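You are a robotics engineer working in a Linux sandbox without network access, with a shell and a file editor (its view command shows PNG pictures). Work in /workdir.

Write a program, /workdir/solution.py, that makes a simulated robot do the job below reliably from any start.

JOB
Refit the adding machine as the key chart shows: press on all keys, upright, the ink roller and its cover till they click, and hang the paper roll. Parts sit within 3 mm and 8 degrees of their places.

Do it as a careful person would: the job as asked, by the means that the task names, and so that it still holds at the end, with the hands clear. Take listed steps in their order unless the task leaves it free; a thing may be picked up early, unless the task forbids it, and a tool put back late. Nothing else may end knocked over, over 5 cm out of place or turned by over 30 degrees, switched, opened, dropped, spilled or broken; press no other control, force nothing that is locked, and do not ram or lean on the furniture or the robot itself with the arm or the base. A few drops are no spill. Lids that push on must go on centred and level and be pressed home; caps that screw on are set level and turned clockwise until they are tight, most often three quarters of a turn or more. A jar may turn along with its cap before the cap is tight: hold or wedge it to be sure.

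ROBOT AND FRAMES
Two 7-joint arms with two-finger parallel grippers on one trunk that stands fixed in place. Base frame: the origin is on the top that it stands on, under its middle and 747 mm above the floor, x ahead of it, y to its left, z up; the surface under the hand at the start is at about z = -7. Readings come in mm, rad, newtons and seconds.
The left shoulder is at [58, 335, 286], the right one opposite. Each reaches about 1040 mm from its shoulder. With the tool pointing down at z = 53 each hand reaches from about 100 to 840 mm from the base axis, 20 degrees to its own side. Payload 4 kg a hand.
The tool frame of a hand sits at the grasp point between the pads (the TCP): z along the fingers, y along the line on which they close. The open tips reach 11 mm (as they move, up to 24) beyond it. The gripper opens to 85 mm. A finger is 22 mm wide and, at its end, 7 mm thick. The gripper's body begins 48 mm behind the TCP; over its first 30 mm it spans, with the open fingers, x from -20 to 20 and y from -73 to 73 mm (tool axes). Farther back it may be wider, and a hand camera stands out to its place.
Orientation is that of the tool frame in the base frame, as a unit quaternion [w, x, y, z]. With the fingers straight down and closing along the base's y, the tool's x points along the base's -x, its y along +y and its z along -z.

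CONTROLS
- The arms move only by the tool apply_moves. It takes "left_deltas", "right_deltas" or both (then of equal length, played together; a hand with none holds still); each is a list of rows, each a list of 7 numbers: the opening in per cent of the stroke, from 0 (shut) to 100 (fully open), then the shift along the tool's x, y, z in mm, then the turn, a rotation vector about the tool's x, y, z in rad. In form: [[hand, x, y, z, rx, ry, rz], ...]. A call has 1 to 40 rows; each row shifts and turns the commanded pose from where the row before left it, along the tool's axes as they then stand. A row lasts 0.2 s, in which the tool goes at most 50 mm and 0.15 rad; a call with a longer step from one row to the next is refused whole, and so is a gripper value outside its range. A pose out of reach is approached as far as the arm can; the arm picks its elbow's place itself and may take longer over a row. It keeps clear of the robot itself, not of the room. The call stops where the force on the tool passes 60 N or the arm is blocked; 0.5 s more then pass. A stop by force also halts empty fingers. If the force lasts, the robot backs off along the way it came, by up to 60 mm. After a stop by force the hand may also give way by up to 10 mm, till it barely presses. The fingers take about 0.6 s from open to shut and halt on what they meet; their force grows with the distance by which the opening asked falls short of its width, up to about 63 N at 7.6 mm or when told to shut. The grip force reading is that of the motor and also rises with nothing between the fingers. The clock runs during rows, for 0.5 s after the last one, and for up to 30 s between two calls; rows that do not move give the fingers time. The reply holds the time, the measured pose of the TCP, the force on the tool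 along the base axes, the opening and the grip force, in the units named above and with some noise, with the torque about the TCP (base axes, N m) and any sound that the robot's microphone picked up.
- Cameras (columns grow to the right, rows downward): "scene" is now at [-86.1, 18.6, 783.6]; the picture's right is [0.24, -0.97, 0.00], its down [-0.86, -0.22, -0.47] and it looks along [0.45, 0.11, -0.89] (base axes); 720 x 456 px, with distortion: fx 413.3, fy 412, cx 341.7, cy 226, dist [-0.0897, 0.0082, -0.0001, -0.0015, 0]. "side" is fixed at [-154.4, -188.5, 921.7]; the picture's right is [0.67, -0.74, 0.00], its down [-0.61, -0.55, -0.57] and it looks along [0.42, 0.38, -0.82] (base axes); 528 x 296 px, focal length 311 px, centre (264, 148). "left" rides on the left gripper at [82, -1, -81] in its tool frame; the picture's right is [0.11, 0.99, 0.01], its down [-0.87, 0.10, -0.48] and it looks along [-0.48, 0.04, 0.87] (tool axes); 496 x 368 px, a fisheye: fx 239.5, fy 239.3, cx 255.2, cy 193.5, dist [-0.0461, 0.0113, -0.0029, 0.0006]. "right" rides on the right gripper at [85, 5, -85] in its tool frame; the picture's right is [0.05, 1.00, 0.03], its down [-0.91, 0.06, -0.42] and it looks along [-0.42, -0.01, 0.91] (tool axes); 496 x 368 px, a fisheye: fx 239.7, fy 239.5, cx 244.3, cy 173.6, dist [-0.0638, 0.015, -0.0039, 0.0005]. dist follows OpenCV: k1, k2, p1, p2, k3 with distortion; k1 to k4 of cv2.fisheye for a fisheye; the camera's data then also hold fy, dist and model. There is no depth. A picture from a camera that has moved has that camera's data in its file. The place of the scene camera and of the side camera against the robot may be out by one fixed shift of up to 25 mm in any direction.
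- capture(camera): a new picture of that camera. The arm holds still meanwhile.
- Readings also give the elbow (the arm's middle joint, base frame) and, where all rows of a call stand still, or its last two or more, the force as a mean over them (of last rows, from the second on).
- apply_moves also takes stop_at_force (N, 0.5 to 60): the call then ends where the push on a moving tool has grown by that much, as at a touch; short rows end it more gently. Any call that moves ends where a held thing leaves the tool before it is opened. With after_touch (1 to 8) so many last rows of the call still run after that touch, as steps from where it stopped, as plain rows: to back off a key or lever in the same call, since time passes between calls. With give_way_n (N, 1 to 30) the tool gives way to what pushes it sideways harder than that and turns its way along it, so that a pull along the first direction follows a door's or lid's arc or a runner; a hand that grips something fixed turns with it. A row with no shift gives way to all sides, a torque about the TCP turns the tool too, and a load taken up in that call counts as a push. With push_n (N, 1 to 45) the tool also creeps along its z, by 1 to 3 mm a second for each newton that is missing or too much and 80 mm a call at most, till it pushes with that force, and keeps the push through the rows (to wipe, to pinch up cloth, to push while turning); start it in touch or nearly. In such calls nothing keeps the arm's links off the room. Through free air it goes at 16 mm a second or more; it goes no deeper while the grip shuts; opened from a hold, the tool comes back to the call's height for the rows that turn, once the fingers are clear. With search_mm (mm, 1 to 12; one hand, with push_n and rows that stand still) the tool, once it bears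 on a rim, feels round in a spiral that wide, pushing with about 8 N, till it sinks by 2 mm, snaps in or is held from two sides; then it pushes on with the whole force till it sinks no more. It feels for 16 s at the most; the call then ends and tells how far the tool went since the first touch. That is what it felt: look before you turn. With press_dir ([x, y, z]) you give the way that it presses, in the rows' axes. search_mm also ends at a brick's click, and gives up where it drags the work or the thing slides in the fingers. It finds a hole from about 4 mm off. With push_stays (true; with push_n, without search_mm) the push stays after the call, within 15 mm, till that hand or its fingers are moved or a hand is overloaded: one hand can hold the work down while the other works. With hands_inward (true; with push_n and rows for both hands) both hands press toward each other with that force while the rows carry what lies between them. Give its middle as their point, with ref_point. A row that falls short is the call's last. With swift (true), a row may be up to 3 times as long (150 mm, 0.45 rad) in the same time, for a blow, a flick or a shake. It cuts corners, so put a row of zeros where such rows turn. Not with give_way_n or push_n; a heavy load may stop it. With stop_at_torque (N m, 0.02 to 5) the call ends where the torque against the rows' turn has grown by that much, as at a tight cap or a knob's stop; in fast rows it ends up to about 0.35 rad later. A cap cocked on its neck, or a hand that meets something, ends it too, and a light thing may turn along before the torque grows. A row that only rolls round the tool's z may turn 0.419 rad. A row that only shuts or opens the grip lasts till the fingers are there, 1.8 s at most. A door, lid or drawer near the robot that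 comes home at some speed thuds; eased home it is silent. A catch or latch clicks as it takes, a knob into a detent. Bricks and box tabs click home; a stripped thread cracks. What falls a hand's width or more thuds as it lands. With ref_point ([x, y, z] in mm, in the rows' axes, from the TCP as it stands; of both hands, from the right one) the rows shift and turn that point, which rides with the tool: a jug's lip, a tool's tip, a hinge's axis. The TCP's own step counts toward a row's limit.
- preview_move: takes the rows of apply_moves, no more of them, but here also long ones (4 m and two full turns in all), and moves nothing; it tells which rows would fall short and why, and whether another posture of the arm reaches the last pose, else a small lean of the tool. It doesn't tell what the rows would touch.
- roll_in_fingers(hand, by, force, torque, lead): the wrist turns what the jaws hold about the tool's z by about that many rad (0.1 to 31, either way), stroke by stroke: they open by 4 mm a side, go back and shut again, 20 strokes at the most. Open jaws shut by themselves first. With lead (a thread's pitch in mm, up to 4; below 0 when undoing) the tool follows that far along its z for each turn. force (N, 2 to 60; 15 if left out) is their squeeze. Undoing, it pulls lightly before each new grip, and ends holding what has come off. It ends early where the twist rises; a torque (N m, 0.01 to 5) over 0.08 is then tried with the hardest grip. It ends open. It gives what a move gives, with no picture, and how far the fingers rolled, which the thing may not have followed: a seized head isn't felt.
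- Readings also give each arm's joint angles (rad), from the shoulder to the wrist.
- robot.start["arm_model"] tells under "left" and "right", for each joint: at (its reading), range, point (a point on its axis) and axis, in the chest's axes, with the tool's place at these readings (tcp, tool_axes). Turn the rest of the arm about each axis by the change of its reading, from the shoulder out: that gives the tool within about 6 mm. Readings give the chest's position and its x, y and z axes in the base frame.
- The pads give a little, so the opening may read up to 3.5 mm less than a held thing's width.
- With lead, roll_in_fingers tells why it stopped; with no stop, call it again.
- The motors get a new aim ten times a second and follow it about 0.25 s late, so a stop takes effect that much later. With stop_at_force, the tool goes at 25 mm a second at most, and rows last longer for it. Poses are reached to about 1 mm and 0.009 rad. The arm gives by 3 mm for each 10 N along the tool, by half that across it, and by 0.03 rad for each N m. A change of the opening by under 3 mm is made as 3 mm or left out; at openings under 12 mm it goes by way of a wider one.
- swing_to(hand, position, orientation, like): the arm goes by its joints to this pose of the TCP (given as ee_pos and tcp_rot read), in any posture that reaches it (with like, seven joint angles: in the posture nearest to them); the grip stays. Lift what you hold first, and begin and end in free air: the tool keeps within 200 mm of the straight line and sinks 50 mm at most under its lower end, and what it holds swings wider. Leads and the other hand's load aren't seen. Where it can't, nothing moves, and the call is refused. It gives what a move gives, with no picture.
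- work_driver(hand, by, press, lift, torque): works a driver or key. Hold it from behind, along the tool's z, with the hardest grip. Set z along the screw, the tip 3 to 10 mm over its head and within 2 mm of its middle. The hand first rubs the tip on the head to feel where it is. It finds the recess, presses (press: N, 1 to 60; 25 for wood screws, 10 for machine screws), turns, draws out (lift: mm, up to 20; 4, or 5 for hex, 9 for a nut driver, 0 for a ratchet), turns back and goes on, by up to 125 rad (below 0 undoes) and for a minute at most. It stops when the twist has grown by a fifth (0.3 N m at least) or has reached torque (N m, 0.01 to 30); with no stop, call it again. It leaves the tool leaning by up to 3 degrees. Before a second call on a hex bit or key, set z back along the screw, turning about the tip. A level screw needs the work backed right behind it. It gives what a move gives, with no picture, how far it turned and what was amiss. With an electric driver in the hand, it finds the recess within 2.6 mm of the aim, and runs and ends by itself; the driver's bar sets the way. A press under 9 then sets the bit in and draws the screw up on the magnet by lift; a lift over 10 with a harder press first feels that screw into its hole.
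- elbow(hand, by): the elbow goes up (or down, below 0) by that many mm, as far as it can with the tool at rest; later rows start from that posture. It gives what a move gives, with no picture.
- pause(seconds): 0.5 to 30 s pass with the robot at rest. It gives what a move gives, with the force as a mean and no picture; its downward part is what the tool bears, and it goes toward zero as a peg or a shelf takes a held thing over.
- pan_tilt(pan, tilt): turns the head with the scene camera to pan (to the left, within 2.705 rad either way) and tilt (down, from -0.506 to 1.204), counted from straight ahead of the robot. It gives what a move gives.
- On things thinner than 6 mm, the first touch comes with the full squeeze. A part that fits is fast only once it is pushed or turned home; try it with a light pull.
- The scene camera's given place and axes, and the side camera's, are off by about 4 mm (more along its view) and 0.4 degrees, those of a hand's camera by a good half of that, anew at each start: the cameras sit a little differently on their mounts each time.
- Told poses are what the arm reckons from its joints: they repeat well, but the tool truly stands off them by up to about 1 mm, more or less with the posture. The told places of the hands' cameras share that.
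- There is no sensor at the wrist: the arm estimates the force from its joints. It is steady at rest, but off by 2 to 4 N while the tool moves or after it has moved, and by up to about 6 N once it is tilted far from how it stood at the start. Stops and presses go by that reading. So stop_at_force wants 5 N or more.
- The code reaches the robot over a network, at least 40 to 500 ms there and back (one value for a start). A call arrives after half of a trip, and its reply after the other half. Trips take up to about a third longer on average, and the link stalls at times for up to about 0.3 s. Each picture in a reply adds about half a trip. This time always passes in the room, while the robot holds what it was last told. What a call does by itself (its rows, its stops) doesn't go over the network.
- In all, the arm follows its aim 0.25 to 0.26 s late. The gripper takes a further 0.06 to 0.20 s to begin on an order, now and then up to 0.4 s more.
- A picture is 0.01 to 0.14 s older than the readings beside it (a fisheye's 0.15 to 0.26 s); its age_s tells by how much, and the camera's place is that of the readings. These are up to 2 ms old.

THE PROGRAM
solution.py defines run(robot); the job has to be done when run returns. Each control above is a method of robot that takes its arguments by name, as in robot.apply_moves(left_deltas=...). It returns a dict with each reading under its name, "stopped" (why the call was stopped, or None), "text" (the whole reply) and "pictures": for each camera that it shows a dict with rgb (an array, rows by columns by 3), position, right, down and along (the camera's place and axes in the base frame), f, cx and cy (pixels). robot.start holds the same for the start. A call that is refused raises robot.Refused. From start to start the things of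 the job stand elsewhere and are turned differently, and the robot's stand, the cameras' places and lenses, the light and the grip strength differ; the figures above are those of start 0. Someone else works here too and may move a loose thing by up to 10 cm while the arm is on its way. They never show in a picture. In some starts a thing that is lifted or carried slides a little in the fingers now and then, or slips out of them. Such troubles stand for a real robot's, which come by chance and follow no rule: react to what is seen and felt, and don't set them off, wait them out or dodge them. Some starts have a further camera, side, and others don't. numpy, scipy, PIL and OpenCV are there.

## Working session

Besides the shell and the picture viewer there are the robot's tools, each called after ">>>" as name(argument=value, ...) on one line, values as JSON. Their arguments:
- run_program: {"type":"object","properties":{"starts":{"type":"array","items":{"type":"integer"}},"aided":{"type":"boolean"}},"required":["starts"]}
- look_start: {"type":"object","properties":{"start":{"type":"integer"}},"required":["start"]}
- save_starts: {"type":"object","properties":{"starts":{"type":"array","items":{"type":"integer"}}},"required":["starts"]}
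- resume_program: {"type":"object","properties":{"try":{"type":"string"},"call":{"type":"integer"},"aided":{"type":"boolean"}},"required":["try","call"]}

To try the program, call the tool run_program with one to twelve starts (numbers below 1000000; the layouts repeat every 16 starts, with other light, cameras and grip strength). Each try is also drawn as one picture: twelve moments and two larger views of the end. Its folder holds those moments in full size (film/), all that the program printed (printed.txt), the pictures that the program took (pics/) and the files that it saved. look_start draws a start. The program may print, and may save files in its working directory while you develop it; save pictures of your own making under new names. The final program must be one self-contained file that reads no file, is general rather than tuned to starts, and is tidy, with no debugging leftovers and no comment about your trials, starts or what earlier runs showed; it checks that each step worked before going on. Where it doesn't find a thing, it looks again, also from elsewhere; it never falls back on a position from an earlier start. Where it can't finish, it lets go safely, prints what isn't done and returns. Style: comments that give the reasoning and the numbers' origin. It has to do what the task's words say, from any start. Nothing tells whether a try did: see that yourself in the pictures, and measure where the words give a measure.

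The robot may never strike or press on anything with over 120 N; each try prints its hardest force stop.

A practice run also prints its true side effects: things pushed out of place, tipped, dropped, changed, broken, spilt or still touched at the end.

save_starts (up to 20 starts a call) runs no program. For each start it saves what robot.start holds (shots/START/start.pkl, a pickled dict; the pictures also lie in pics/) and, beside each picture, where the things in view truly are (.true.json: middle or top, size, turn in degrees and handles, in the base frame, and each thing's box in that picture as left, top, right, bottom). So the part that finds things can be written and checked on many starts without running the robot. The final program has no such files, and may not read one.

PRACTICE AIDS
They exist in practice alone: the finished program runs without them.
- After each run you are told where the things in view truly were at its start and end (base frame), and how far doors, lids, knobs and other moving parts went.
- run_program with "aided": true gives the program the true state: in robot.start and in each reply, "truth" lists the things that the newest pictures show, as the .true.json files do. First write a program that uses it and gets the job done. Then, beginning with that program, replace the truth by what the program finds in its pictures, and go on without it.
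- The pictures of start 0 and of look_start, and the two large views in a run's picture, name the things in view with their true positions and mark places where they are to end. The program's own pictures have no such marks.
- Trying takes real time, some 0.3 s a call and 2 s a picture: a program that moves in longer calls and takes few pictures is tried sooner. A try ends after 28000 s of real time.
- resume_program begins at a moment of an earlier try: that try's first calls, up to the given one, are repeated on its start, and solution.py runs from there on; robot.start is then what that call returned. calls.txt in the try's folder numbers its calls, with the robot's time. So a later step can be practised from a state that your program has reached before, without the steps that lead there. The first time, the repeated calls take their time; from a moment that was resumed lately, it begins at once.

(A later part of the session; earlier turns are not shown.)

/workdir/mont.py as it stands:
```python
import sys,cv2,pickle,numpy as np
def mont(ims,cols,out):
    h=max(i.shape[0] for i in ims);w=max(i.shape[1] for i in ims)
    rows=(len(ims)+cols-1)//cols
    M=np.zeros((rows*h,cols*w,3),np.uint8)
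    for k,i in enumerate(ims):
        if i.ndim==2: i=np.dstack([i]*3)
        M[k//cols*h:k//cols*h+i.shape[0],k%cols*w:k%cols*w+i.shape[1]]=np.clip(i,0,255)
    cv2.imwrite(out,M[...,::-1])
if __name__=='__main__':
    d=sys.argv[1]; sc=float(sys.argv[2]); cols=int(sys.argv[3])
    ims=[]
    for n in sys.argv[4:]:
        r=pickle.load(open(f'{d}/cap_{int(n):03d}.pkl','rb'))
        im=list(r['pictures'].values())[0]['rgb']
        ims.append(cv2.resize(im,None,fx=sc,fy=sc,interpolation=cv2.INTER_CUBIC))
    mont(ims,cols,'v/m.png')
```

```bash
cd /workdir && cp -r src src_bak019 && cat src/d_machine.py && cat devtail.py x_drop.py lg.sh t48.py ed.py
```

```text
# ----------------------------------------------------------------------------
# The adding machine
# ----------------------------------------------------------------------------
# Its shape at scale 1, triangulated with the hand cameras. The frame lies on the table under the
# middle stem of the top row, x to the user's right and y toward the display. The machine and all
# its parts share one scale, which is measured along with the pose.
PITCH = 25.0
STEM_TOP = 40.3
# Column and row of each stem; the long keys span two cells.
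STEMS = [(c, r) for r in range(3) for c in range(5) if r < 2 or c < 3] + [(3, 2.5), (4, 2.5), (0.5, 3), (2, 3)]
# Boxes as: y of the middle, height of the top, size, rounding.
SHAPES = {
    "deck": (17.0, 29.0, (159.7, 223.7, 29.0), 3.0),
    "hump": (77.5, 45.1, (159.7, 114.8, 45.1), 3.0),
    "display": (43.0, 47.3, (112.2, 22.3, 1.0), 0.0),
    "plinth": (96.0, 51.4, (78.0, 42.0, 6.3), 0.0),
    "peg": (96.0, 60.4, (12.1, 6.1, 9.0), 0.0),
    "forks": (160.2, 82.0, (72.0, 28.0, 50.0), 0.0),
}


class Machine:
    """Where the machine stands, how large it is, and which parts are on it."""
    MIDDLE, EXTENT = Z * STEM_TOP, 280     # of the area that a sketch of it covers

    def __init__(self, frame=np.eye(4), scale=1.0):
        self.frame, self.scale = frame, scale
        self.fitted = {}        # part: its pose in the machine's frame

    def box(self, x, y, top, size, radius=0.0):
        middle = self.scale * np.array([x, y, top - size[2] / 2])
        return Box(self.frame @ pose(middle), self.scale * np.array(size), self.scale * radius)

    def shape(self, name):
        return self.box(0, *SHAPES[name])

    def part_boxes(self):
        return [part.box(self.frame @ seat) for part, seat in self.fitted.items()]

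    def stems(self):
        return [self.box((column - 2) * PITCH, -row * PITCH, STEM_TOP, (6.0, 6.0, 10.0)) for column, row in STEMS]

    def shades(self):
        """The boxes that make up the machine, from the bottom up, with the grey levels that they show."""
        body = [(self.shape(name), level) for name, level in
                (("deck", 65), ("hump", 65), ("display", 130), ("plinth", 45), ("peg", 150))]
        plates = [(self.box((c - 2) * PITCH, -r * PITCH, 31.0, (13.0, 13.0, 2.0)), 40) for c, r in STEMS]
        stems = [(self.box((c - 2) * PITCH, -r * PITCH, STEM_TOP, (6.0, 6.0, 2.0)), 170) for c, r in STEMS]
        return body + plates + stems + [(box, 150) for box in self.part_boxes()]

    def edges(self, view, reach, blockers=()):
        """The machine's edges in a view: the pale stems, peg and display, and the dark body against the table."""
        deck, hump = self.shape("deck"), self.shape("hump")
        pale = [stem.rim(view.eye, 3) for stem in self.stems()]
        pale += [self.shape("display").rim(view.eye, 6), self.shape("peg").rim(view.eye, 3)]
        points, normals = (np.vstack(both) for both in zip(*pale))
        blockers = [*blockers, *(box.grown(1) for box in self.part_boxes())]
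        seen = visible(view, points, [hump, *blockers])
        shapes = [(points[seen], normals[seen], BRIGHTER, 12)]
        for body in (deck, hump):
            points, normals = body.outline(view.eye, 6, foot=False)
            seen = visible(view, points + 2 * normals, [deck, hump, *blockers])
            seen &= visible(view, points - 2 * normals, blockers)
            shapes.append((points[seen], normals[seen], DARKER, 10))
        return Edges(view, self.frame, self.scale, shapes, reach)

    def tints(self, views):
        """The hues that a camera gives to the white stems, and the warmth above theirs from which a thing is wood."""
        stems = np.array([stem.frame[:3, 3] + Z * stem.half[2] for stem in self.stems()])
        desk = place(self.frame, self.scale * np.array([[x, y, 0] for x in (-105, 105) for y in range(-120, 130, 5)]))
        body = [self.shape("deck"), self.shape("hump")]
        white, wood = (np.vstack([hues(view.sample(points[None])[0])[visible(view, points, body)] for view in views])
                       for points in (stems, desk))
        white = np.median(white, 0)
        return white, np.clip((np.percentile(wood[:, 0], 30) - white[0]) / 2, 0.05, 0.12)

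    def track(self, view, blockers=(), reaches=(2.5, 1.5, 1.0), rescale=0.0, rise=0.5):
        """Draws the pose to one view. Returns the share of the edges that then agree."""
        for reach in reaches:
            edges = self.edges(view, reach, blockers)
            change = solve(lambda c: edges.misfit(nudged(self.frame, c), self.scale + c[6]),
                           [5, 5, rise, 0, 0, 0.1, rescale], reach / 3)
            self.frame, self.scale = nudged(self.frame, change), self.scale + change[6]
        return edges.support(self.frame, self.scale)

    def seek(self, view, span, play, scales, blockers=()):
        """The machine as a view shows it, within a span and an angle of its present pose."""
        angles = heading(self.frame[:3, 0]) + np.arange(-play, play + 1e-3, 2.5 * DEG)
        return spot(self, view, self.frame[:3, 3], span, angles, scales, 2.0, blockers)[1]


def brightness(rgb):
    return np.log(np.maximum(rgb.max(-1), 0) + 20).astype(np.float32)


def band(image, fine, coarse):
    return cv2.GaussianBlur(image, (0, 0), fine) - cv2.GaussianBlur(image, (0, 0), coarse)


def sketch(boxes, eye, centre, size, step):
    """Boxes in flat grey levels, as the eye sees them on a level plane round a centre."""
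    canvas = np.full((3 * size, 3 * size), 130, np.float32)
    for box, level in boxes:
        corners = box.corners()
        flat = eye + (corners - eye) * ((centre[2] - eye[2]) / (corners[:, 2:] - eye[2])) - centre
        pixels = flat[:, :2] * [3 / step, -3 / step] + (3 * size - 1) / 2
        cv2.fillConvexPoly(canvas, cv2.convexHull(np.round(pixels).astype(np.int32)), level)
    return cv2.resize(canvas, (size, size), interpolation=cv2.INTER_AREA)[..., None]


def spot(model, view, around, span, headings, scales, step, blockers=()):
    """Slides sketches of the machine or the chart over a view. Returns the best correlation and a copy so posed."""
    size, side = int(model.EXTENT / step), int((model.EXTENT + 2 * span) / step)
    centre = around + model.MIDDLE
    grid = plane_grid(pose(centre), side, side, step)
    picture = band(brightness(view.sample(grid)), 0.7, 5)
    picture *= cv2.erode(visible(view, grid, blockers).astype(np.uint8), np.ones((5, 5), np.uint8))
    best = (-1.0, None)
    for angle, scale in itertools.product(headings, scales):
        thing = copy.copy(model)
        thing.frame, thing.scale = pose(around, turn(Z * angle)), scale
        drawn = band(brightness(sketch(thing.shades(), view.eye, centre, size, step)), 0.9, 5)
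        _, score, _, (column, row) = cv2.minMaxLoc(cv2.matchTemplate(picture, drawn, cv2.TM_CCOEFF_NORMED))
        if score > best[0]:
            middle = (side - size) / 2
            thing.frame = shifted(thing.frame, step * np.array([column - middle, middle - row, 0]))
            best = (score, thing)
    return best


def finger_edges(view, reach):
    """The silhouettes of the open fingertips, whose places in the tool frame are known."""
    tip, shapes = tip_reach(STROKE), []
    for side in (-1, 1):
        pad = Box(view.tool @ pose([0, side * (STROKE + FINGER_THICKNESS) / 2, tip - 10]),
                  (FINGER_WIDTH, FINGER_THICKNESS, 20))
        points, normals = pad.outline(view.eye, 1.2)
        _, y, z = place(inverse(view.tool), points).T
        # A finger's back thickens 5 mm above its tip, and the pad goes on above the part modelled.
        free = np.where(np.abs(y) > STROKE / 2 + 0.1, z > tip - 6, z > tip - 19.5)
        shapes.append((points[free], normals[free], DARKER, 15))
    return Edges(view, view.tool, 1.0, shapes, reach)


def calibrate(machine, machine_views, finger_views):
    """Fits the machine and one hand camera's mount together. Returns the mount.

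    The fingers fix where the camera sits; the machine, seen from several sides, fixes how it is turned.
    """
    mount = inverse(finger_views[0].tool) @ finger_views[0].camera
    # Until height and scale are known, each view needs a fit of its own to find the right edges.
    on_machine = []
    for view in machine_views:
        alone = machine.seek(view, 45, 5 * DEG, (0.9, 0.95, 1.0, 1.05, 1.1))
        if alone.track(view, reaches=(3, 3, 2, 1), rescale=0.1, rise=0) > 0.45:
            on_machine.append(alone.edges(view, 1.0))
            machine.frame, machine.scale = alone.frame, alone.scale
    if len(on_machine) < 3:
        raise Setback("the machine was not seen clearly from three places")
    for reach in (4.5, 3.0, 1.5, 1.0):
        on_fingers = [finger_edges(view, reach) for view in finger_views]

        def misfit(change):
            new_mount, frame = nudged(mount, change[7:13]), nudged(machine.frame, change)
            errors = [e.misfit(np.eye(4), 1.0, new_mount) for e in on_fingers]
            for edges, sag in zip(on_machine, change[13:].reshape(-1, 3)):
                camera = shifted(edges.view.tool, sag) @ new_mount
                errors.append(edges.misfit(frame, machine.scale + change[6], camera))
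            return np.concatenate(errors)

        # The true tool stands up to 1 mm off the told one, differently in each posture.
        spreads = [5, 5, 10, 0, 0, 0.1, 0.1] + [3] * 3 + [0.005] * 3 + [0.2] * 3 * len(on_machine)
        change = solve(misfit, spreads, reach / 3)
        mount = nudged(mount, change[7:13])
        machine.frame, machine.scale = nudged(machine.frame, change), machine.scale + change[6]
        for view in {*machine_views, *finger_views}:
            view.camera = view.tool @ mount
    calibrate.debug = np.array([e.support(machine.frame, machine.scale, 1.2) for e in on_machine] + [e.support(e.view.tool, 1) for e in on_fingers])  #DEV
    if min(edges.support(machine.frame, machine.scale, 1.2) for edges in on_machine) < 0.4:
        raise Setback("the machine moved while it was being measured")
    return mount


import pickle, time, traceback
_S = dict(pics=0, calls=0, clock=0, views=[], file=None, t0=0, q3=0, ey=0)
def _f(a):
    if isinstance(a,(float,np.floating)): return '%.2f'%a
    if isinstance(a,np.ndarray): return np.array2string(a,precision=2,suppress_small=True,max_line_width=200)
    return str(a)
def log(*a):
    if _S['file']: print('%d c%d p%d'%(_S['clock'],_S['calls'],_S['pics']),*map(_f,a),file=_S['file'],flush=True)
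    else: print(*map(_f,a))
class _R:
    def __init__(s,r): s.r=r; s.start=r.start; s.Refused=r.Refused
    def __getattr__(s,n):
        def call(**k):
            _S['calls']+=1; r=getattr(s.r,n)(**k); _S['clock']=r.get('clock',_S['clock'])
            if n=='capture': _S['pics']+=1; _S['truth']=r.get('truth')
            if n=='preview_move' and 'every row' not in r['text']: log('   preview',r['text'][:200])
            if n=='swing_to': log('   swing',r['left_joint angles'],r['right_joint angles'],r['stopped'])
            if r.get('heard') and r['heard']!='snap': log('   HEARD',r['heard'])
            if r.get('stopped') and ('stop_at_force' not in k or 'as much as was asked' not in r['stopped']): log('   STOP',r['stopped'])
            for a in('left','right'):
                if a+'_elbow' in r and _S['pics']>2: _S['q3']=max(_S['q3'],abs(r[a+'_joint angles'][2])); _S['ey']=max(_S['ey'],r[a+'_elbow'][1])
            return r
        return call
def dev_start(robot):
    _S['file']=open('log.txt','w'); _S['t0']=time.time(); look=Arm.look; init=Job.__init__
    def jinit(s,r): _S['job']=s; init(s,r)
    def logged(s):
        v=look(s); d=dict(v.__dict__); d['rgb']=v.rgb.astype(np.uint8); m=_S['job'].machine
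        d.update(truth={t['name']:t for t in _S['truth'] or []},clock=_S['clock'],n=_S['pics'],side=s.side,mframe=m.frame,mscale=m.scale,fitted={p.name:f for p,f in m.fitted.items()}); _S['views'].append(d); return v
    Arm.look=logged; Job.__init__=jinit
    return _R(robot)
def dev_end(job):
    log('END real %.0f cpu %.0f'%(time.time()-_S['t0'],time.process_time()),'q3',_S['q3'],'elbow y',_S['ey'],'missing',[n for n,p in job.parts.items() if p not in job.machine.fitted])
    d=job.desk
    pickle.dump(dict(views=_S['views'],chart=d and (d.chart.frame,d.chart.scale),cells=d and d.cells),open('views.pkl','wb'))
def say(t): log('   say',t) if 'Setback' not in t else None
def mark(view,tag,part=None,frame=None,count=1):
    _S['views'][-1].update(tag=tag,pname=part and part.name,pframe=frame,count=count); return view


_rng=np.random.default_rng(); _done=set(); _bring=Job.bring
def bring(self):
    arm,hold=self.arm,self.load; part=hold.part
    if part not in _done:
        _done.add(part)
        if _rng.random()<(0.25 if part.glyph else 0.8):
            goal=self.machine.frame@self.best_seat(arm,hold)[1]@hold.tool; goal[2,3]=max(self.desk.level+CRUISE,goal[2,3]+50)
            route=arm.route(goal,goal[2,3]); k=_rng.integers(1,len(route)+1)
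            arm.follow(route[:k]); o=arm.opening; arm.grip(hold.width+8); log('DROP',part.name,arm.tool[:3,3],place(inverse(self.machine.frame),arm.tool[:3,3])); arm.grip(o)
    return _bring(self)
Job.bring=bring
#!/bin/sh
# lg.sh RUNPREFIX : setbacks of each run
for d in runs/$1*; do echo "== $d"; grep -E "SETBACK|STOP|HEARD|END|  new|moved|Error|say|DROP" $d/log.txt | grep -v "as much as was asked" | cut -c1-${2:-170}; done
from dev import *
from t45 import setarm
from t44 import group
LAY={n:STEMS[k] for k,n in enumerate('7 8 9 divide clear 4 5 6 times minus 1 2 3 plus equals 0 point'.split())}
def prep(run,n):
    job,V=replay(run,n); v=V[n]; setarm(job,v); job.layout=LAY; vs,l=group(V,n); job.desk.note(vs[0])
    return job,Sighting(1,job.parts[v.pname],v.pframe),vs
if __name__=='__main__':
  for run,n in (('013_start101',158),('013_start108',170)):
    job,seen,vs=prep(run,n)
    for sk in ([0],SKEWS):
        t=time.time(); G=job.plan(seen,vs[0].eye,sk); print(len(G),time.time()-t)
        for g in G[:3]: print('%.1f'%g.cost,g.hold.lean,'%.1f'%g.opening,g.tool[:3,2],job.arm.posture(g.tool))
    job.load=(job.choose(seen,vs[0].eye) if n==170 else G[0]).hold; t=time.time(); f=job.landing(); print(f[:3,3],f[2,2],job.arm.posture(f@job.load.tool),time.time()-t)
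  job,seen,vs=prep('013_start102',173); g=Gauge(vs); o=g.outline(Sighting(0,seen.part,pose([360,-337,13])),[seen.part]); print(g.confirmed(o).spot)
def sub(p,a,b):
    p='/workdir/src/'+p; s=open(p).read(); assert s.count(a)==1,(p,s.count(a),a[:60]); open(p,'w').write(s.replace(a,b))
def cut(p,a,z,b):
    p='/workdir/src/'+p; s=open(p).read(); assert s.count(a)==1,(p,s.count(a),a[:60]); i=s.index(a); j=s.index(z,i) if z else len(s); open(p,'w').write(s[:i]+b+s[j:])
```

```bash
cd /workdir && ls runs | tail -14 && cat dev.py | head -120 && grep -n "cover" runs/019_start146/log.txt | cut -c1-170 | head -60
```

```text
018_start140
018_start149
019_start144
019_start145
019_start146
019_start147
019_start148
019_start150
019_start152
019_start153
019_start154
019_start155
019_start156
019_start158
import glob,pickle,copy,time,sys,os
for _f in sorted(glob.glob('/workdir/src/*.py')): exec(compile(open(_f).read(),_f,'exec'))
from mont import mont
np.set_printoptions(precision=2,suppress=True,linewidth=200)
DATA={int(f.split('start')[1].split('/')[0]):f for f in glob.glob('/workdir/runs/00[678]_start*/data.pkl')}
def load(n):
    D=pickle.load(open(DATA[n],'rb')); D['views']=[]
    for d in D['data']:
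        if 'pic' not in d: continue
        v=View(d['pic']); v.tag=d['tag']; v.side=d['side']; v.truth={t['name']:t for t in d['truth']}
        if d['side']!='scene': v.tool=v.camera@inverse(D['mount'][d['side']]); v.gap=d['gap']
        D['views'].append(v)
    D['s']=D['truth']['adding machine']['size'][1]/267
    return D
def sel(D,tag=None,side=None): return [v for v in D['views'] if (tag is None or v.tag==tag) and (side is None or v.side==side)]
def u8(im,g=1): return np.ascontiguousarray(np.clip(im*g,0,255).astype(np.uint8))
def calibrated(n):
    cal=pickle.load(open('/workdir/cal.pkl','rb')); D=load(n); D['machine']={}
    D['views']=[v for v in D['views'] if v.side=='scene' or (n,v.side) in cal]
    for v in D['views']:
        if v.side!='scene': v.camera=v.tool@cal[n,v.side][0]
    for side in ('left','right'):
        if (n,side) in cal: _,fr,sc=cal[n,side]; D['machine'][side]=Machine(shifted(fr,Z*(sc-D['s'])*200),D['s'])
    for side,k in D['machine'].items():
        t=k.tints(sel(D,'machine',side))
        for v in sel(D,None,side): v.tints=t
    D['z']=D['machine']['right'].frame[2,3]
    return D
def runviews(run):
    D=pickle.load(open(glob.glob('/workdir/runs/%s*/views.pkl'%run)[0] if not os.path.exists('/workdir/runs/%s/views.pkl'%run) else '/workdir/runs/%s/views.pkl'%run,'rb')); V={}
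    for d in D['views']:
        v=View.__new__(View); v.__dict__.update(d); V[d['n']]=v
    class L(dict):
        def __getitem__(s,k):
            v=copy.copy(dict.__getitem__(s,k)); v.rgb=v.rgb.astype(np.float32); return v
    return L(V),D
def log(*a): print(*a)
def mark(v,*a): return v
class FakeRobot:
    class Refused(Exception): pass
    def __init__(s): s.start=pickle.load(open(glob.glob('/workdir/shots/*/start.pkl')[0],'rb'))
    def capture(s,camera): return s.start
    def preview_move(s,**k): return {'text':'every row'}
def replay(run,upto):
    V,D=runviews(run); job=Job(FakeRobot()); last=V[max(n for n in V if n<=upto)]
    job.machine=Machine(last.mframe,last.mscale); job.parts=catalogue(last.mscale)
    job.machine.fitted={job.parts[k]:f for k,f in last.fitted.items()}
    job.desk=Desk(job.machine,Chart(*D['chart']),job.arms)
    for n in V:
        if n>upto: break
        v=V[n]; a=getattr(job,v.side); a.mount=inverse(v.tool)@v.camera; a.tints=v.tints; job.arm=a
        if v.tints is not None and getattr(v,'tag','seen') in('seen','drop'): job.desk.note(v)
        if n<=29: job.desk.find_walls()
    return job,V
def mapimg(job):
    d=job.desk; im=np.array([[60,60,60],[220,60,60],[200,200,160]],np.uint8)[d.cells]
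    for w in d.walls: im[w.distance(d.grid+100*Z)<0]//=2
    im[(d.relief()[1][1]<0)&(d.cells==1)]//=np.uint8([2,1,1])
    return np.ascontiguousarray(np.rot90(im))
4:129 c65 p16 survey [('ink roller', 0.97, 223, -352, 5), ('plus', 0.96, 328, -206, 5), ('cover', 0.94, 366, -313, 11), ('paper roll', 0.93, 432, -234, 20), ('minus', 0.9
6:232 c113 p29 survey [('ink roller', 0.97, 223, -352, 5), ('clear', 0.96, 161, 268, 6), ('plus', 0.96, 328, -206, 5), ('point', 0.95, 448, 327, 6), ('times', 0.94, 193, 
245:1903 c1044 p176 survey [('ink roller', 0.97, 223, -352, 5), ('cover', 0.94, 366, -313, 11), ('paper roll', 0.93, 432, -234, 20), ('paper roll', 0.5, 475, -500, 20), (
248:1959 c1070 p186 survey [('ink roller', 0.97, 223, -352, 5), ('cover', 0.94, 366, -313, 11), ('paper roll', 0.93, 432, -234, 20), ('paper roll', 0.5, 475, -500, 20), (
326:2624 c1425 p242   ways [(0.61, 'cover', 0.0, -0.0, 1.0), (-0.61, 'cover', -0.0, 0.0, -1.0)]
328:2624 c1425 p242 seen cover 0.93 0.98 [ 367.4  -312.79   19.75] 93.58 tilt 0.00
333:2655 c1438 p243 DROP cover [450.2 -49.2 134.7] [146.5  123.13 140.32]
334:2662 c1443 p244 SETBACK the cover slipped out [417.5  97.6 134.3] 40.30 
335:2665 c1445 p245   new [('cover', 0.67, 442, -54, 12), ('cover', 0.44, 369, 106, 37)]
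336:2706 c1468 p250   ways [(2.41, 'cover', 0.2, -1.0, 0.0), (-2.41, 'cover', -0.2, 1.0, -0.0)]
338:2706 c1468 p250 seen cover 0.49 1.00 [444.56 -44.7   21.95] -168.08 tilt 90.00
342:2746 c1484 p252 set down cover True [ 0.14  0.15 -0.92] [187.   -31.    16.86] 2
343:2781 c1507 p257   ways [(3.21, 'cover', -0.2, -1.0, 0.0), (-3.21, 'cover', 0.2, 1.0, -0.0)]
345:2781 c1507 p257 seen cover 0.48 1.00 [187.07 -30.56  22.4 ] -10.94 tilt 90.00
349:2828 c1527 p259 set down cover True [-0.09  0.94  0.02] [171.   161.    16.86] 2
350:2869 c1553 p264   ways [(2.0, 'cover', -0.2, -1.0, -0.0), (-2.0, 'cover', 0.2, 1.0, 0.0)]
352:2869 c1553 p264 seen cover 0.49 1.00 [171.12 162.1   22.22] -11.30 tilt 90.00
356:2910 c1572 p266 set down cover True [0.03 0.59 0.14] [283.   -31.    16.86] 2
357:2943 c1591 p271   ways [(3.95, 'cover', -0.2, -1.0, -0.0), (-3.95, 'cover', 0.2, 1.0, 0.0)]
359:2943 c1591 p271 seen cover 0.50 1.00 [283.11 -30.4   22.06] 168.80 tilt 90.00
363:2986 c1609 p273 set down cover True [0.13 0.05 5.19] [ 331.   -431.     16.86] 2
364:3025 c1632 p278   ways [(3.2, 'cover', -1.0, -0.2, 0.0), (-3.2, 'cover', 1.0, 0.2, -0.0)]
366:3025 c1632 p278 seen cover 0.53 1.00 [ 332.66 -430.85   22.4 ] 100.40 tilt 90.00
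370:3060 c1646 p280 set down cover True [ 0.84 -0.47 -0.18] [ 427.   -463.     16.86] 2
371:3121 c1679 p285   ways [(2.44, 'cover', -1.0, -0.2, 0.0), (-2.44, 'cover', 1.0, 0.2, -0.0)]
373:3121 c1679 p285 seen cover 0.62 1.00 [ 428.68 -463.7    21.81] 100.59 tilt 90.00
377:3163 c1697 p287 set down cover True [-0.33  0.54 -0.77] [ 363.   -111.     16.86] 2
378:3199 c1718 p292   ways [(4.32, 'cover', -1.0, -0.2, 0.0), (-4.32, 'cover', 1.0, 0.2, -0.0)]
380:3199 c1718 p292 seen cover 0.51 1.00 [ 363.21 -110.66   22.17] 100.25 tilt 90.00
384:3230 c1730 p294 set down cover True [0.22 0.59 3.1 ] [ 427.   -111.     16.86] 2
385:3263 c1749 p299   ways [(5.35, 'cover', -1.0, -0.2, 0.1), (-5.35, 'cover', 1.0, 0.2, -0.1)]
387:3263 c1749 p299 seen cover 0.51 0.74 [ 429.57 -128.23    4.15] -138.69 tilt 85.66
388:3263 c1749 p299 SETBACK the cover did not show clearly [386.6 -96.7  75.7] 84.80 
389:3275 c1752 p300   new [('cover', 0.62, 433, -112, 12)]
390:3306 c1770 p305   ways [(1.74, 'cover', -1.0, -0.2, 0.0), (-1.74, 'cover', 1.0, 0.2, -0.0)]
392:3306 c1770 p305 seen cover 0.53 1.00 [ 429.38 -110.03   22.19] 100.47 tilt 90.00
396:3339 c1783 p307 set down cover True [ 0.66 -0.09 -0.48] [347.   -79.    16.86] 2
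397:3371 c1802 p312   ways [(0.77, 'cover', -0.3, -0.1, 0.9), (-0.77, 'cover', 0.3, 0.1, -0.9)]
399:3371 c1802 p312 seen cover 0.49 0.58 [344.38 -80.36  24.51] -79.73 tilt 17.54
400:3371 c1802 p312 SETBACK the cover did not show clearly [301.8 -73.1  74.6] 84.80 
401:3384 c1806 p313   new [('cover', 0.58, 349, -81, 12), ('cover', 0.4, 450, -239, 6)]
402:3417 c1825 p318   ways [(3.79, 'cover', -1.0, -0.2, 0.0), (-3.79, 'cover', 1.0, 0.2, -0.0)]
404:3417 c1825 p318 seen cover 0.52 1.00 [347.78 -79.23  21.85] 100.59 tilt 90.00
408:3453 c1840 p320 set down cover True [-0.11  0.72 -0.12] [203.   -95.    16.86] 2
409:3487 c1860 p325   ways [(3.0, 'cover', -0.8, -0.6, 0.0), (-3.0, 'cover', 0.8, 0.6, -0.0)]
411:3487 c1860 p325 seen cover 0.50 1.00 [203.13 -94.12  22.22] 123.71 tilt 90.00
418:3518 c1874 p327   new [('cover', 0.92, 141, -1, 12), ('cover', 0.31, 369, 61, 37)]
419:3546 c1892 p332   ways [(1.89, 'cover', 0.2, 0.0, -1.0), (-1.89, 'cover', -0.2, -0.0, 1.0)]
421:3546 c1892 p332 seen cover 0.91 1.00 [140.95  -2.66  11.77] -10.92 tilt 178.17
425:3582 c1907 p334 set down cover True [ 0.83  0.38 -0.07] [171.    81.     7.71] 2
426:3634 c1936 p339   ways [(1.69, 'cover', -0.0, -0.0, -1.0), (-1.69, 'cover', 0.0, 0.0, 1.0)]
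428:3634 c1936 p339 seen cover 0.91 1.00 [172.82  80.54  12.83] 145.71 tilt 180.00
432:3673 c1952 p341 set down cover True [-0.14 -0.57 -0.4 ] [ 139.   -143.      7.71] 2
433:3710 c1977 p346   ways [(1.54, 'cover', 0.0, -0.0, -1.0), (-1.54, 'cover', -0.0, 0.0, 1.0)]
435:3710 c1977 p346 seen cover 0.89 1.00 [ 138.21 -143.52   12.84] 11.36 tilt 180.00
439:3747 c1993 p348 set down cover True [-0.5  -0.06 -0.18] [235.   -79.     7.71] 2
441:3808 c2026 p353   ways [(1.9, 'cover', -0.0, -0.0, -1.0), (-1.9, 'cover', 0.0, 0.0, 1.0)]
443:3808 c2026 p353 seen cover 0.90 1.00 [235.18 -78.89  12.15] -168.65 tilt 180.00
447:3844 c2040 p355 set down cover True [-0.29 -0.02  3.13] [203.   -15.     7.71] 2
448:3882 c2063 p360   ways [(0.88, 'cover', 1.0, 0.2, -0.2), (-0.88, 'cover', -1.0, -0.2, 0.2)]
```

```bash
cd /workdir && sed -n 411,500p runs/019_start146/log.txt | grep -v "there\|confirmed" | cut -c1-150; echo; grep -n "DROP cover" runs/019_start144/log.txt; grep -E "seen cover|set down cover|grasp|SETBACK" runs/019_start144/log.txt | tail -42 | cut -c1-140
```

```text
3487 c1860 p325 seen cover 0.50 1.00 [203.13 -94.12  22.22] 123.71 tilt 90.00
3487 c1860 p325 grasp 10.04 26.65 35.65 lean 0 [  1.03 275.91  48.41   0.     0.     1.13]
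3511 c1870 p326   gap 26.90 26.65 30.10 [ 0.28 -0.21 -0.19]
3516 c1872 p326    HEARD thud
3516 c1872 p326    STOP stopped in row 9 (right hand): the held thing left the tool; the commanded pose is now the measured one
3516 c1872 p326 SETBACK stopped in row 9 (right hand): the held thing left the tool; the commanded pose is now the measured one [187.8  12.2 172.6] 22
3518 c1874 p327   new [('cover', 0.92, 141, -1, 12), ('cover', 0.31, 369, 61, 37)]
3546 c1892 p332   ways [(1.89, 'cover', 0.2, 0.0, -1.0), (-1.89, 'cover', -0.2, -0.0, 1.0)]
3546 c1892 p332 seen cover 0.91 1.00 [140.95  -2.66  11.77] -10.92 tilt 178.17
3546 c1893 p332 grasp 10.69 44.95 53.95 lean 0 [  1.33 337.44  26.8   -0.03   0.01  -1.52]
3569 c1902 p333   gap 45.60 44.95 37.60 [-0.03 -0.08  0.1 ]
3582 c1907 p334 set down cover True [ 0.83  0.38 -0.07] [171.    81.     7.71] 2
3634 c1936 p339   ways [(1.69, 'cover', -0.0, -0.0, -1.0), (-1.69, 'cover', 0.0, 0.0, 1.0)]
3634 c1936 p339 seen cover 0.91 1.00 [172.82  80.54  12.83] 145.71 tilt 180.00
3634 c1936 p339 grasp 10.76 44.95 53.95 lean 0 [ -1.15 273.79  27.87  -0.     0.     0.55]
3659 c1946 p340   gap 45.60 44.95 37.10 [-0.16  0.15 -0.33]
3673 c1952 p341 set down cover True [-0.14 -0.57 -0.4 ] [ 139.   -143.      7.71] 2
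3710 c1977 p346   ways [(1.54, 'cover', 0.0, -0.0, -1.0), (-1.54, 'cover', -0.0, 0.0, 1.0)]
3710 c1977 p346 seen cover 0.89 1.00 [ 138.21 -143.52   12.84] 11.36 tilt 180.00
3710 c1978 p346 grasp 10.56 44.95 53.95 lean 0 [ -1.41 479.94  27.88   0.    -0.    -1.54]
3735 c1988 p347   gap 45.60 44.95 36.90 [0.21 0.06 0.28]
3747 c1993 p348 set down cover True [-0.5  -0.06 -0.18] [235.   -79.     7.71] 2
3768 c2003 p348    swing [0.382, -0.154, 0.766, 1.887, 0.108, 1.37, 0.66] [-0.293, 0.073, 0.009, 1.806, 0.0, 1.262, 0.799] None
3808 c2026 p353   ways [(1.9, 'cover', -0.0, -0.0, -1.0), (-1.9, 'cover', 0.0, 0.0, 1.0)]
3808 c2026 p353 seen cover 0.90 1.00 [235.18 -78.89  12.15] -168.65 tilt 180.00
3808 c2026 p353 grasp 10.73 44.95 53.95 lean 0 [  0.96 306.18  27.19   0.     0.    -0.76]
3832 c2035 p354   gap 45.60 44.95 37.00 [-0.42  0.13 -0.01]
3844 c2040 p355 set down cover True [-0.29 -0.02  3.13] [203.   -15.     7.71] 2
3882 c2063 p360   ways [(0.88, 'cover', 1.0, 0.2, -0.2), (-0.88, 'cover', -1.0, -0.2, 0.2)]
3882 c2063 p360 seen cover 0.88 0.66 [217.85  -9.46 -12.94] 175.39 tilt 104.50
3882 c2063 p360 SETBACK the cover did not show clearly [170.6 -48.1  75.4] 85.30 
3893 c2066 p361   new [('cover', 0.87, 205, -13, 12)]
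3927 c2086 p366   ways [(1.83, 'cover', -0.1, 0.6, -0.8), (-1.83, 'cover', 0.1, -0.6, 0.8)]
3927 c2086 p366 seen cover 0.88 0.57 [190.34 -32.94   3.04] 98.15 tilt 144.63
3927 c2086 p366 SETBACK the cover did not show clearly [216.6 -56.   74.9] 85.30 
3939 c2089 p367   new [('cover', 0.91, 203, -15, 12)]
3974 c2109 p372   ways [(1.97, 'cover', -0.1, 0.2, -1.0), (-1.97, 'cover', 0.1, -0.2, 1.0)]
3974 c2109 p372 seen cover 0.87 1.00 [202.56 -14.8   12.03] 10.97 tilt 179.28
3974 c2110 p372 grasp 10.63 44.95 53.95 lean 0 [  1.15 345.76  27.07   0.01  -0.01   2.19]
3997 c2118 p373   gap 45.60 44.95 37.60 [0.19 0.38 0.08]
4021 c2129 p374 set down cover True [-0.71 -0.05 -0.99] [251.   -79.     7.71] 2
4059 c2152 p379   ways [(1.23, 'cover', -0.8, -0.6, 0.1), (-1.23, 'cover', 0.8, 0.6, -0.1)]
4059 c2152 p379 seen cover 0.90 0.71 [254.42 -86.53  -3.85] 166.14 tilt 90.00
4059 c2152 p379 SETBACK the cover did not show clearly [205.7 -85.2  75.6] 85.30 
4070 c2155 p380   new [('cover', 0.89, 248, -77, 12)]
4099 c2171 p385   ways [(2.42, 'cover', 0.3, 0.3, -0.9), (-2.42, 'cover', -0.3, -0.3, 0.9)]
4099 c2171 p385 seen cover 0.90 1.00 [249.45 -78.29  12.14] -54.57 tilt 179.73
4099 c2171 p385 grasp 10.53 44.95 53.95 lean 0 [  0.93 314.95  27.19   0.    -0.    -1.88]
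4122 c2180 p386   gap 45.60 44.95 37.20 [-0.39  0.23 -0.11]
4143 c2189 p387 set down cover True [ 0.55 -0.31 -2.28] [ 283.   -511.      7.71] 2
4191 c2216 p392   ways [(1.29, 'cover', 0.1, -1.0, 0.2), (-1.29, 'cover', -0.1, 1.0, -0.2)]
4191 c2216 p392 seen cover 0.88 0.63 [ 334.73 -564.86   60.41] 49.43 tilt 76.79
4191 c2216 p392 SETBACK the cover did not show clearly [ 258.5 -472.1  165.2] 85.30 
4198 c2218 p393   new [('cover', 0.87, 285, -509, 12)]
4242 c2243 p398   ways [(1.21, 'cover', 0.1, -1.0, 0.2), (-1.21, 'cover', -0.1, 1.0, -0.2)]
4242 c2243 p398 seen cover 0.89 0.74 [ 330.26 -558.64   70.74] -67.91 tilt 77.83
4242 c2243 p398 SETBACK the right hand finds no place to look from [ 261.5 -474.5  164.5] 85.30 
4263 c2248 p398    swing [-0.206, 0.072, 0.106, 1.808, -0.007, 1.264, 0.817] [-0.646, -0.089, -0.124, 1.869, -0.012, 1.358, 0.824] None
4267 c2251 p399 SETBACK the cover is not where it was seen [363.5 154.6  86.8] 85.30 
4270 c2253 p400 SETBACK the cover is not where it was seen [359.2 109.   85.5] 85.30 
4277 c2257 p402   track 0.90 [1.26 0.55 0.41] 0.05
4277 c2257 p402 machine moved [-0.74  0.55  0.41] 0.05
4315 c2278 p410 survey [('paper roll', 0.93, 432, -234, 20), ('cover', 0.74, 330, -559, 65), ('paper roll', 0.5, 475, -500, 20), ('cover', 0.49, 371, 
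4337 c2290 p412   track 0.90 [ 0.71 -0.08  0.08] 0.09
4337 c2290 p412 machine moved [ 0.71 -0.08  0.08] 0.09
4402 c2323 p420 survey [('paper roll', 0.93, 432, -234, 20), ('cover', 0.88, 283, -511, 12), ('cover', 0.74, 330, -559, 65), ('paper roll', 0.5, 475, 
4411 c2327 p420    swing [0.553, -0.188, 0.892, 1.888, 0.148, 1.377, 0.609] [0.257, 0.075, -0.047, 1.808, 0.007, 1.26, -0.887] None
4446 c2348 p425   ways [(1.17, 'cover', 0.1, -1.0, 0.2), (-1.17, 'cover', -0.1, 1.0, -0.2)]
4446 c2348 p425 seen cover 0.89 0.67 [ 330.54 -558.88   70.9 ] -61.76 tilt 79.17
4446 c2348 p425 SETBACK the cover did not show clearly [ 262.5 -472.7  165.7] 85.30 

330:2456 c1463 p233 DROP cover [387.  -95.3 133.4] [ 95.49 257.01 139.41]
2731 c1613 p277 SETBACK the cover is not where it was seen [311.6 167.3  91.8] 85.10 
2861 c1689 p299 seen cover 0.81 1.00 [363.73 -19.33  17.96] 29.92 tilt 173.42
2861 c1689 p299 SETBACK there is no room yet to grip the cover [315.  -24.   76.7] 85.10 
2899 c1708 p304 seen cover 0.79 1.00 [364.07 -19.19  18.05] 29.93 tilt 174.28
2899 c1708 p304 grasp 12.54 48.37 57.37 lean 0.25 [  0.8  433.05  33.54  -0.12  -0.16  -0.27]
2943 c1727 p306 set down cover True [ 0.43  0.19 -0.57] [203.    1.    8.5] 2
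3001 c1760 p311 seen cover 0.86 1.00 [202.71   0.94  12.86] -35.48 tilt 180.00
3001 c1760 p311 grasp 10.93 48.37 57.37 lean 0 [ -1.16 358.81  28.14  -0.    -0.     0.54]
3042 c1779 p313 set down cover True [-0.17 -1.39 -1.38] [459.  193.    8.5] 2
3078 c1803 p318 seen cover 0.86 1.00 [458.64 191.66  12.8 ] -81.36 tilt 180.00
3078 c1803 p318 grasp 10.63 48.37 57.37 lean 0 [ -0.33 422.09  28.08  -0.    -0.     2.06]
3117 c1819 p320 set down cover True [ 0.15  0.88 -1.14] [203.  577.    8.5] 2
3149 c1840 p325 seen cover 0.93 0.49 [208.62 602.15   8.01] 32.71 tilt 173.51
3149 c1840 p325 SETBACK the cover did not show clearly [214.7 529.8  79.4] 85.10 
3187 c1860 p331 seen cover 0.92 0.65 [227.15 574.2   11.65] -148.09 tilt 175.93
3187 c1860 p331 SETBACK the cover did not show clearly [158.  563.3  79. ] 85.10 
3237 c1884 p338 seen cover 0.92 0.57 [189.45 584.65 -14.74] -25.00 tilt 90.00
3237 c1884 p338 SETBACK the cover did not show clearly [255.7 596.8  98.6] 85.10 
3273 c1906 p344 seen cover 0.93 0.98 [203.44 577.82  12.73] -57.95 tilt 179.59
3273 c1906 p344 grasp 10.78 48.37 57.37 lean 0 [  1.05 286.43  28.     0.     0.01   1.08]
3319 c1928 p346 set down cover True [ 0.91  0.06 -1.31] [331.  625.    8.5] 2
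3359 c1953 p351 seen cover 0.90 0.96 [331.94 624.68  12.82] -77.21 tilt 179.32
3359 c1953 p351 grasp 11.51 48.37 57.37 lean 0 [  0.83 401.22  28.1    0.     0.01  -2.17]
3408 c1976 p353 set down cover True [ 0.37  0.89 -0.42] [443.  609.    8.5] 2
3464 c2010 p358 seen cover 0.90 0.96 [443.49 609.48  12.77] 102.96 tilt 180.00
3464 c2010 p358 grasp 10.76 48.37 57.37 lean 0 [  0.63 474.54  28.04  -0.    -0.    -1.97]
3502 c2027 p360 set down cover True [ 1.07  0.3  -1.48] [ 91.  641.    8.5] 2
3542 c2053 p365 seen cover 0.87 0.83 [ 96.61 646.34   3.64] 172.23 tilt 177.88
3542 c2053 p365 SETBACK there is no room yet to grip the cover [ 47.1 650.4 106.3] 85.10 
3592 c2078 p370 seen cover 0.88 0.66 [ 89.55 648.23   0.38] 173.58 tilt 170.44
3592 c2078 p370 SETBACK the cover did not show clearly [ 46.5 634.4  77.8] 85.10 
3653 c2110 p376 seen cover 0.89 0.61 [ 90.43 648.95   1.59] -6.80 tilt 170.30
3653 c2110 p376 SETBACK the cover did not show clearly [104.  596.8  78.9] 85.10 
3697 c2134 p382 seen cover 0.87 0.47 [ 92.95 649.73 -11.57] -7.19 tilt 173.85
3697 c2134 p382 SETBACK the cover did not show clearly [ 55.1 608.6  79.4] 85.10 
3745 c2161 p388 seen cover 0.88 0.62 [ 91.04 648.22   3.36] 172.56 tilt 170.62
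3745 c2161 p388 grasp 31.90 48.37 57.37 lean -0.45 [  1.45 316.    18.85   0.48  -0.16  -1.55]
3776 c2176 p389 SETBACK the fingers did not close on the cover [109.8 639.   40.9] 57.70 
3813 c2199 p394 seen cover 0.34 0.54 [319.37 121.19  67.03] -136.28 tilt 166.78
3813 c2199 p394 SETBACK the cover did not show clearly [290.  158.9 106.3] 85.10 
3935 c2264 p412 SETBACK the cover is not where it was seen [321.8 183.   91.4] 85.10 
3938 c2266 p413 SETBACK the cover is not where it was seen [294.1 150.9  91. ] 85.10 
```

```bash
cd /workdir && cat t55.py t44.py && cat src/e_fit.py
```

```text
# re-run the all-round gauge on logged groups: t55.py run:n ...
from dev import *
from t44 import group
from t41 import draw
from t31 import tname
rows=[]
for a in sys.argv[1:]:
  run,ns=a.split(':'); V,D=runviews(run)
  for n in map(int,ns.split(',')):
    vs,l=group(V,n); parts=catalogue(l.mscale); m=Machine(l.mframe,l.mscale); m.fitted={parts[k]:f for k,f in l.fitted.items()}
    p=parts[l.pname]; alike=[q for q in parts.values() if q not in m.fitted and paint_of(q)==paint_of(p) and bool(q.glyph)==bool(p.glyph)]
    spot=l.pframe[:3,3]; on=m.shape("deck").distance(spot-25*Z)<8 and spot[2]>m.frame[2,3]+35
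    groups=[[b for b in bs if b.distance(spot)<45] for bs in (m.stems(),m.part_boxes(),[m.shape("display")])]
    g=Gauge(vs,[m.shape(k) for k in('deck','hump','plinth','forks')],[x for x in groups if x and on]); t=time.time()
    o=g.outline(Sighting(0,p,pose(spot)),alike); w=g.ways(o,alike,np.eye(4)); f=g.confirmed(w[0]); tr=l.truth.get(tname(f.part.name),{})
    print(run,n,f.part.name,'%.2f'%f.score,f.spot,f.frame[:3,2],[round(float(x.score),2) for x in w[:8:2]],'was',l.pname,spot,tr.get('centre'),'%.1fs'%(time.time()-t))
    rows+=[draw(v,f.part,f.frame,f.part.size.max()*.5+10,150,str(v.n)) for v in vs[:4]]
mont(rows,8,'v/m.png')
# t44.py run:lastpic,lastpic ... draws 'seen' groups with the fitted box
from dev import *
from t41 import draw
from t34 import zoom
def group(V,n):
    last=V[n]; return [V[k] for k in range(n-last.count+1,n+1)],last
if __name__=='__main__':
  rows=[]
  for a in sys.argv[1:]:
    r,ns=a.split(':'); V,D=runviews(r)
    for n in ns.split(','):
        raw=n.endswith('r'); n=int(n.rstrip('r'))
        vs,last=group(V,n); part=catalogue(last.mscale)[last.pname]; R=part.size.max()*.5+10
        rows.append([zoom(v,last.pframe[:3,3],R,160,1.5,str(v.n)) if raw else draw(v,part,last.pframe,R,160,str(v.n)) for v in vs])
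  w=max(map(len,rows)); mont([im for r in rows for im in r+[np.zeros((160,160,3))]*(w-len(r))],w,'v/m.png')


# ----------------------------------------------------------------------------
# Loose parts are measured by painting their faces over the pictures
# ----------------------------------------------------------------------------
CIRCLE = np.array([(math.cos(k * 15 * DEG), math.sin(k * 15 * DEG)) for k in range(24)])
CUBE_TURNS = Rotation.create_group("O").as_matrix().round()      # the 24 ways that a box can lie


def uppermost(frame, size):
    """A box's frame turned so that z stands on the face that looks up, and its size along those axes."""
    way = max(CUBE_TURNS, key=lambda way: frame[2, :3] @ way[:, 2] + 1e-3 * np.trace(way))
    return frame @ pose(rotation=way), np.abs(size @ way)


class Patch:
    """The pixels round a part, laid out in mm on the plane that faces the camera there."""

    def __init__(self, view, corners, margin, blockers=(), backdrop=(), fineness=50):
        """Blockers are boxes that may hide the part; backdrop holds groups of boxes that show behind it."""
        self.eye, self.middle = view.eye, corners.mean(0)
        self.range = norm(self.middle - self.eye)
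        self.axes = turn(swing_between(Z, unit(self.eye - self.middle)))
        radius = norm(self.flat(corners)).max() + margin
        self.pixel = self.range / view.focal[0]
        self.step = max(self.pixel, radius / fineness)
        side = 2 * int(radius / self.step) + 1
        grid = plane_grid(pose(self.middle, self.axes), side, side, self.step)
        self.picture = view.sample(grid)
        self.spots = self.flat(grid.reshape(-1, 3))
        near = (self.outside(corners) < margin).reshape(side, side)
        self.used = near & visible(view, grid, blockers)
        self.share = self.used.sum() / near.sum()
        self.spots, self.sights = self.flat(grid[self.used]), grid[self.used] - self.eye
        # The background may change smoothly on the way round the part.
        angles = np.arctan2(self.spots[:, 1], self.spots[:, 0])[:, None] * [1, 2, 3]
        self.waves = np.column_stack([np.cos(angles), np.sin(angles)])
        self.behind = [np.min([self.outside(box.corners()[some]) for box in group], 0)
                       for group in backdrop for some in (np.s_[:], np.s_[1::2])]       # whole boxes, and their tops
        self.soften(0)

    def soften(self, blur):
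        picture = cv2.GaussianBlur(self.picture, (0, 0), blur / self.step) if blur else self.picture
        self.colours = picture[self.used]
        self.blur = math.hypot(blur, 0.9 * self.pixel)     # the lenses blur by about 0.9 px
        self.background = np.column_stack([self.waves, *map(self.cover, self.behind)])

    def flat(self, points):
        local = (points - self.eye) @ self.axes
        return local[..., :2] * (-self.range / local[..., 2:])

    def outside(self, corners, radius=0.0):
        """How far each pixel lies outside the hull of some corners, or of balls round them."""
        flat = self.flat(corners)
        if radius:
            flat = (flat[:, None] + radius * CIRCLE[::2]).reshape(-1, 2)
        hull = flat[cv2.convexHull(flat.astype(np.float32), returnPoints=False)[:, 0]]
        normals = unit(np.roll(hull, -1, 0) - hull)[:, ::-1] * [1, -1]
        return (normals @ self.spots.T - np.sum(hull * normals, 1)[:, None]).max(0)

    def cover(self, distances):
        """The blurred share of each pixel that lies inside an outline."""
        return 0.5 - 0.5 * np.tanh(0.85 * distances / self.blur)

    def on_plane(self, frame):
        """Where each pixel's line of sight meets a frame's x-y plane, in that frame."""
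        eye, sights = place(inverse(frame), self.eye), self.sights @ frame[:3, :3]
        return eye[:2] - sights[:, :2] * eye[2] / np.minimum(sights[:, 2:], -1e-3)

    def layers(self, part, frame, swell):
        """The shares of background, contact shadow, silhouette and single faces in each pixel."""
        outside, faces = part.paint(self, frame, swell)
        around = 1 - self.cover(outside)
        shadow = around * np.exp(-np.maximum(outside, 0) / 2.5)
        return np.column_stack([around, shadow, around[:, None] * self.background, 1 - around, *faces])


def fit_part(part, patches, start, spreads, blurs, rounds=6):
    """Moves a part from a start pose till its painted faces explain the patches best.

    Each layer's colour is solved for anew, so light and colour cast do not matter. spreads tells how far the
    pose may shift and turn in its own axes. Returns the pose and what is left unexplained, as a log spread.
    """
    spreads = np.array([*spreads, 0.2])     # the last lets the outline swell, as bright things do in a picture
    values = np.zeros(7)
    free = np.flatnonzero(spreads)

    def posed(at):
        change = at * spreads
        return start @ pose(change[:3], turn(change[3:6])), change[6]

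    for blur in blurs:
        weights = [np.ones((len(patch.spots), 1)) for patch in patches]
        for patch in patches:
            patch.soften(blur)
        for _ in range(rounds):
            curvature, pull, unexplained = np.eye(len(free)), -values[free], 0.0
            for index, patch in enumerate(patches):
                layers, weight = patch.layers(part, *posed(values)), weights[index]
                explain = np.linalg.solve((layers * weight).T @ layers + 0.01 * np.eye(layers.shape[1]),
                                          (layers * weight).T)
                paints = explain @ patch.colours
                rest = patch.colours - layers @ paints
                # Whitening lets the colour ratios, which shade does not touch, count for more than brightness.
                noise = np.linalg.cholesky((rest * weight).T @ rest / weight.sum() + 0.5 * np.eye(3))
                whiten = np.linalg.inv(noise).T
                rest = rest @ whiten
                slopes = []
                for step in 1e-3 * np.eye(7)[free]:
                    slope = (patch.layers(part, *posed(values + step)) - layers) @ paints @ whiten / 1e-3
                    slopes.append(((slope - layers @ (explain @ slope)) * np.sqrt(weight)).ravel())
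                slopes = np.array(slopes)
                alike = 30 * (patch.blur / patch.step) ** 2     # so many neighbouring pixels share one error
                curvature += slopes @ slopes.T / alike
                pull += slopes @ (rest * np.sqrt(weight)).ravel() / alike
                weights[index] = 1 / (1 + np.sum(rest ** 2, 1, keepdims=True) / 8)
                unexplained += np.log(np.diag(noise)).mean() / len(patches)
            values[free] += np.linalg.solve(curvature, pull)
    return posed(values)[0], unexplained


class Block:
    """A key, the ink roller or the cover. Its frame lies in its middle, with the legend on top and the socket below."""

    def __init__(self, name, size, radius, socket=None, glyph=None):
        self.name, self.size, self.radius = name, np.asarray(size, float), radius
        self.socket, self.glyph = socket, glyph
        self.top = pose(Z * self.size[2] / 2)
        self.underside = pose(-Z * self.size[2] / 2, turn(X * math.pi))
        # One face's shade gives way to the next half way round the rounded edge between them.
        core, bevel = self.size / 2 - radius, radius * math.sqrt(0.5)
        quarters = [(a, b, math.cos(t), math.sin(t)) for a in (-1, 1) for b in (-1, 1) for t in (0, 0.785, 1.57)]
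        self.faces = [np.array([core * np.roll([1, a, b], axis) + bevel * np.roll([1, a * c, b * s], axis)
                                for a, b, c, s in quarters]) for axis in (2, 0)]

    def box(self, frame):
        return Box(frame, self.size, self.radius)

    def corners(self, frame):
        return self.box(frame).corners()

    def contour(self, frame, eye):
        """Points on the silhouette and round the uppermost face, with their normals."""
        lying, size = uppermost(frame, self.size)
        box, spacing = Box(lying, size, self.radius), size.min() / 8
        return [np.vstack(both) for both in zip(box.outline(eye, spacing), box.rim(eye, spacing))]

    def paint(self, patch, frame, swell):
        """How far each pixel lies outside the silhouette, and the shares of the faces and marks in it."""
        outside = patch.outside(Box(frame, self.size - 2 * self.radius).corners(), self.radius) - swell
        facing = np.copysign(1, place(inverse(frame), patch.eye))
        end, flank = (patch.cover(patch.outside(place(frame, face * facing)) - swell) for face in self.faces)
        plane, mark = (self.top, self.glyph) if facing[2] > 0 else (self.underside, self.socket)
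        spots = patch.on_plane(frame @ plane)
        ink = mark.ink(spots, patch.blur) if mark else 0 * end
        return outside, [end, end[:, None] * np.clip(spots / self.size[:2], -1, 1), flank * (1 - end), ink]


class Roll:
    """The paper roll. Its frame lies in its middle, with x along the axle."""
    name, glyph = "paper roll", None

    def __init__(self, scale):
        self.size = scale * np.array([57.1, 48.2, 48.2])
        self.axle = scale * np.array([84.8, 6.4])

    def box(self, frame):
        return Box(frame, self.size)

    @staticmethod
    def rings(frame, places, diameter):
        ring = CIRCLE @ np.array([Y, Z]) * diameter / 2
        return place(frame, np.vstack([ring + X * x for x in places]))

    def corners(self, frame):
        return np.vstack([self.rings(frame, (-size[0] / 2, size[0] / 2), size[1]) for size in (self.size, self.axle)])

    def contour(self, frame, eye):
        """Points on what shows of the paper's two rims, with their normals."""
        points = self.rings(frame, (-self.size[0] / 2, self.size[0] / 2), self.size[1])
        spokes = place(inverse(frame), points) * [0, 1, 1] @ frame[:3, :3].T
        shown = np.sum(spokes * (eye - points), 1) > 0
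        return points[shown], unit(np.cross(np.cross(spokes, frame[:3, 0]), points - eye))[shown]

    def paint(self, patch, frame, swell):
        def outside(places, diameter):
            return patch.outside(self.rings(frame, places, diameter)) - swell

        half, eye = self.size[0] / 2, place(inverse(frame), patch.eye)
        paper, faces = outside((-half, half), self.size[1]), []
        barrel = patch.cover(paper)
        for end in (-1, 1):
            axle = patch.cover(outside((end * half, end * self.axle[0] / 2), self.axle[1]))
            if end * eye[0] > half:
                disc = patch.cover(outside([end * half], self.size[1]))
                faces += [axle, axle * patch.cover(paper), disc * (1 - axle)]
                barrel = barrel * (1 - disc)
            else:
                faces += [axle * (1 - patch.cover(paper)), 0 * axle, 0 * axle]
        # The barrel darkens toward its sides.
        across = unit(np.cross(frame[:3, 0], patch.eye - frame[:3, 3]))
        aside = np.clip(patch.sights @ across / (self.size[1] / 2), -1, 1)
        return paper, faces + [barrel[:, None] * aside[:, None] ** [1, 2, 5, 6]]


def contour_match(view, part, frame, others):
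    """How well the picture's edges bear out each of some poses that lie near a part's expected one."""
    points, normals = part.contour(frame, view.eye)
    seen = visible(view, points + normals) & visible(view, points - normals)
    changes = np.array(others) @ inverse(frame)

    def colours(spots):
        return np.maximum(view.sample(np.array([place(change, spots) for change in changes])), 0) + 10

    inner, outer = (np.log(colours(points + aside * normals)) for aside in (-0.8, 0.8))
    steps = norm(outer - inner)[:, seen]
    scores = np.sum(steps / (steps + 0.3), 1) / max(seen.sum(), 8)      # a strong edge counts little more than a fair one
    if part.glyph and unit(view.eye - frame[:3, 3]) @ frame[:3, 2] > 0.4:
        spots = 0.9 * part.glyph.scale * plane_grid(np.eye(4), 16, 16, 1).reshape(-1, 3)
        ink = part.glyph.sign * part.glyph.ink(spots[:, :2], 0.7)
        scores += 0.3 * standardised(colours(place(frame @ part.top, spots)).mean(-1)) @ standardised(ink)
    return scores


def standardised(rows):
    return unit(rows - rows.mean(-1, keepdims=True))
```

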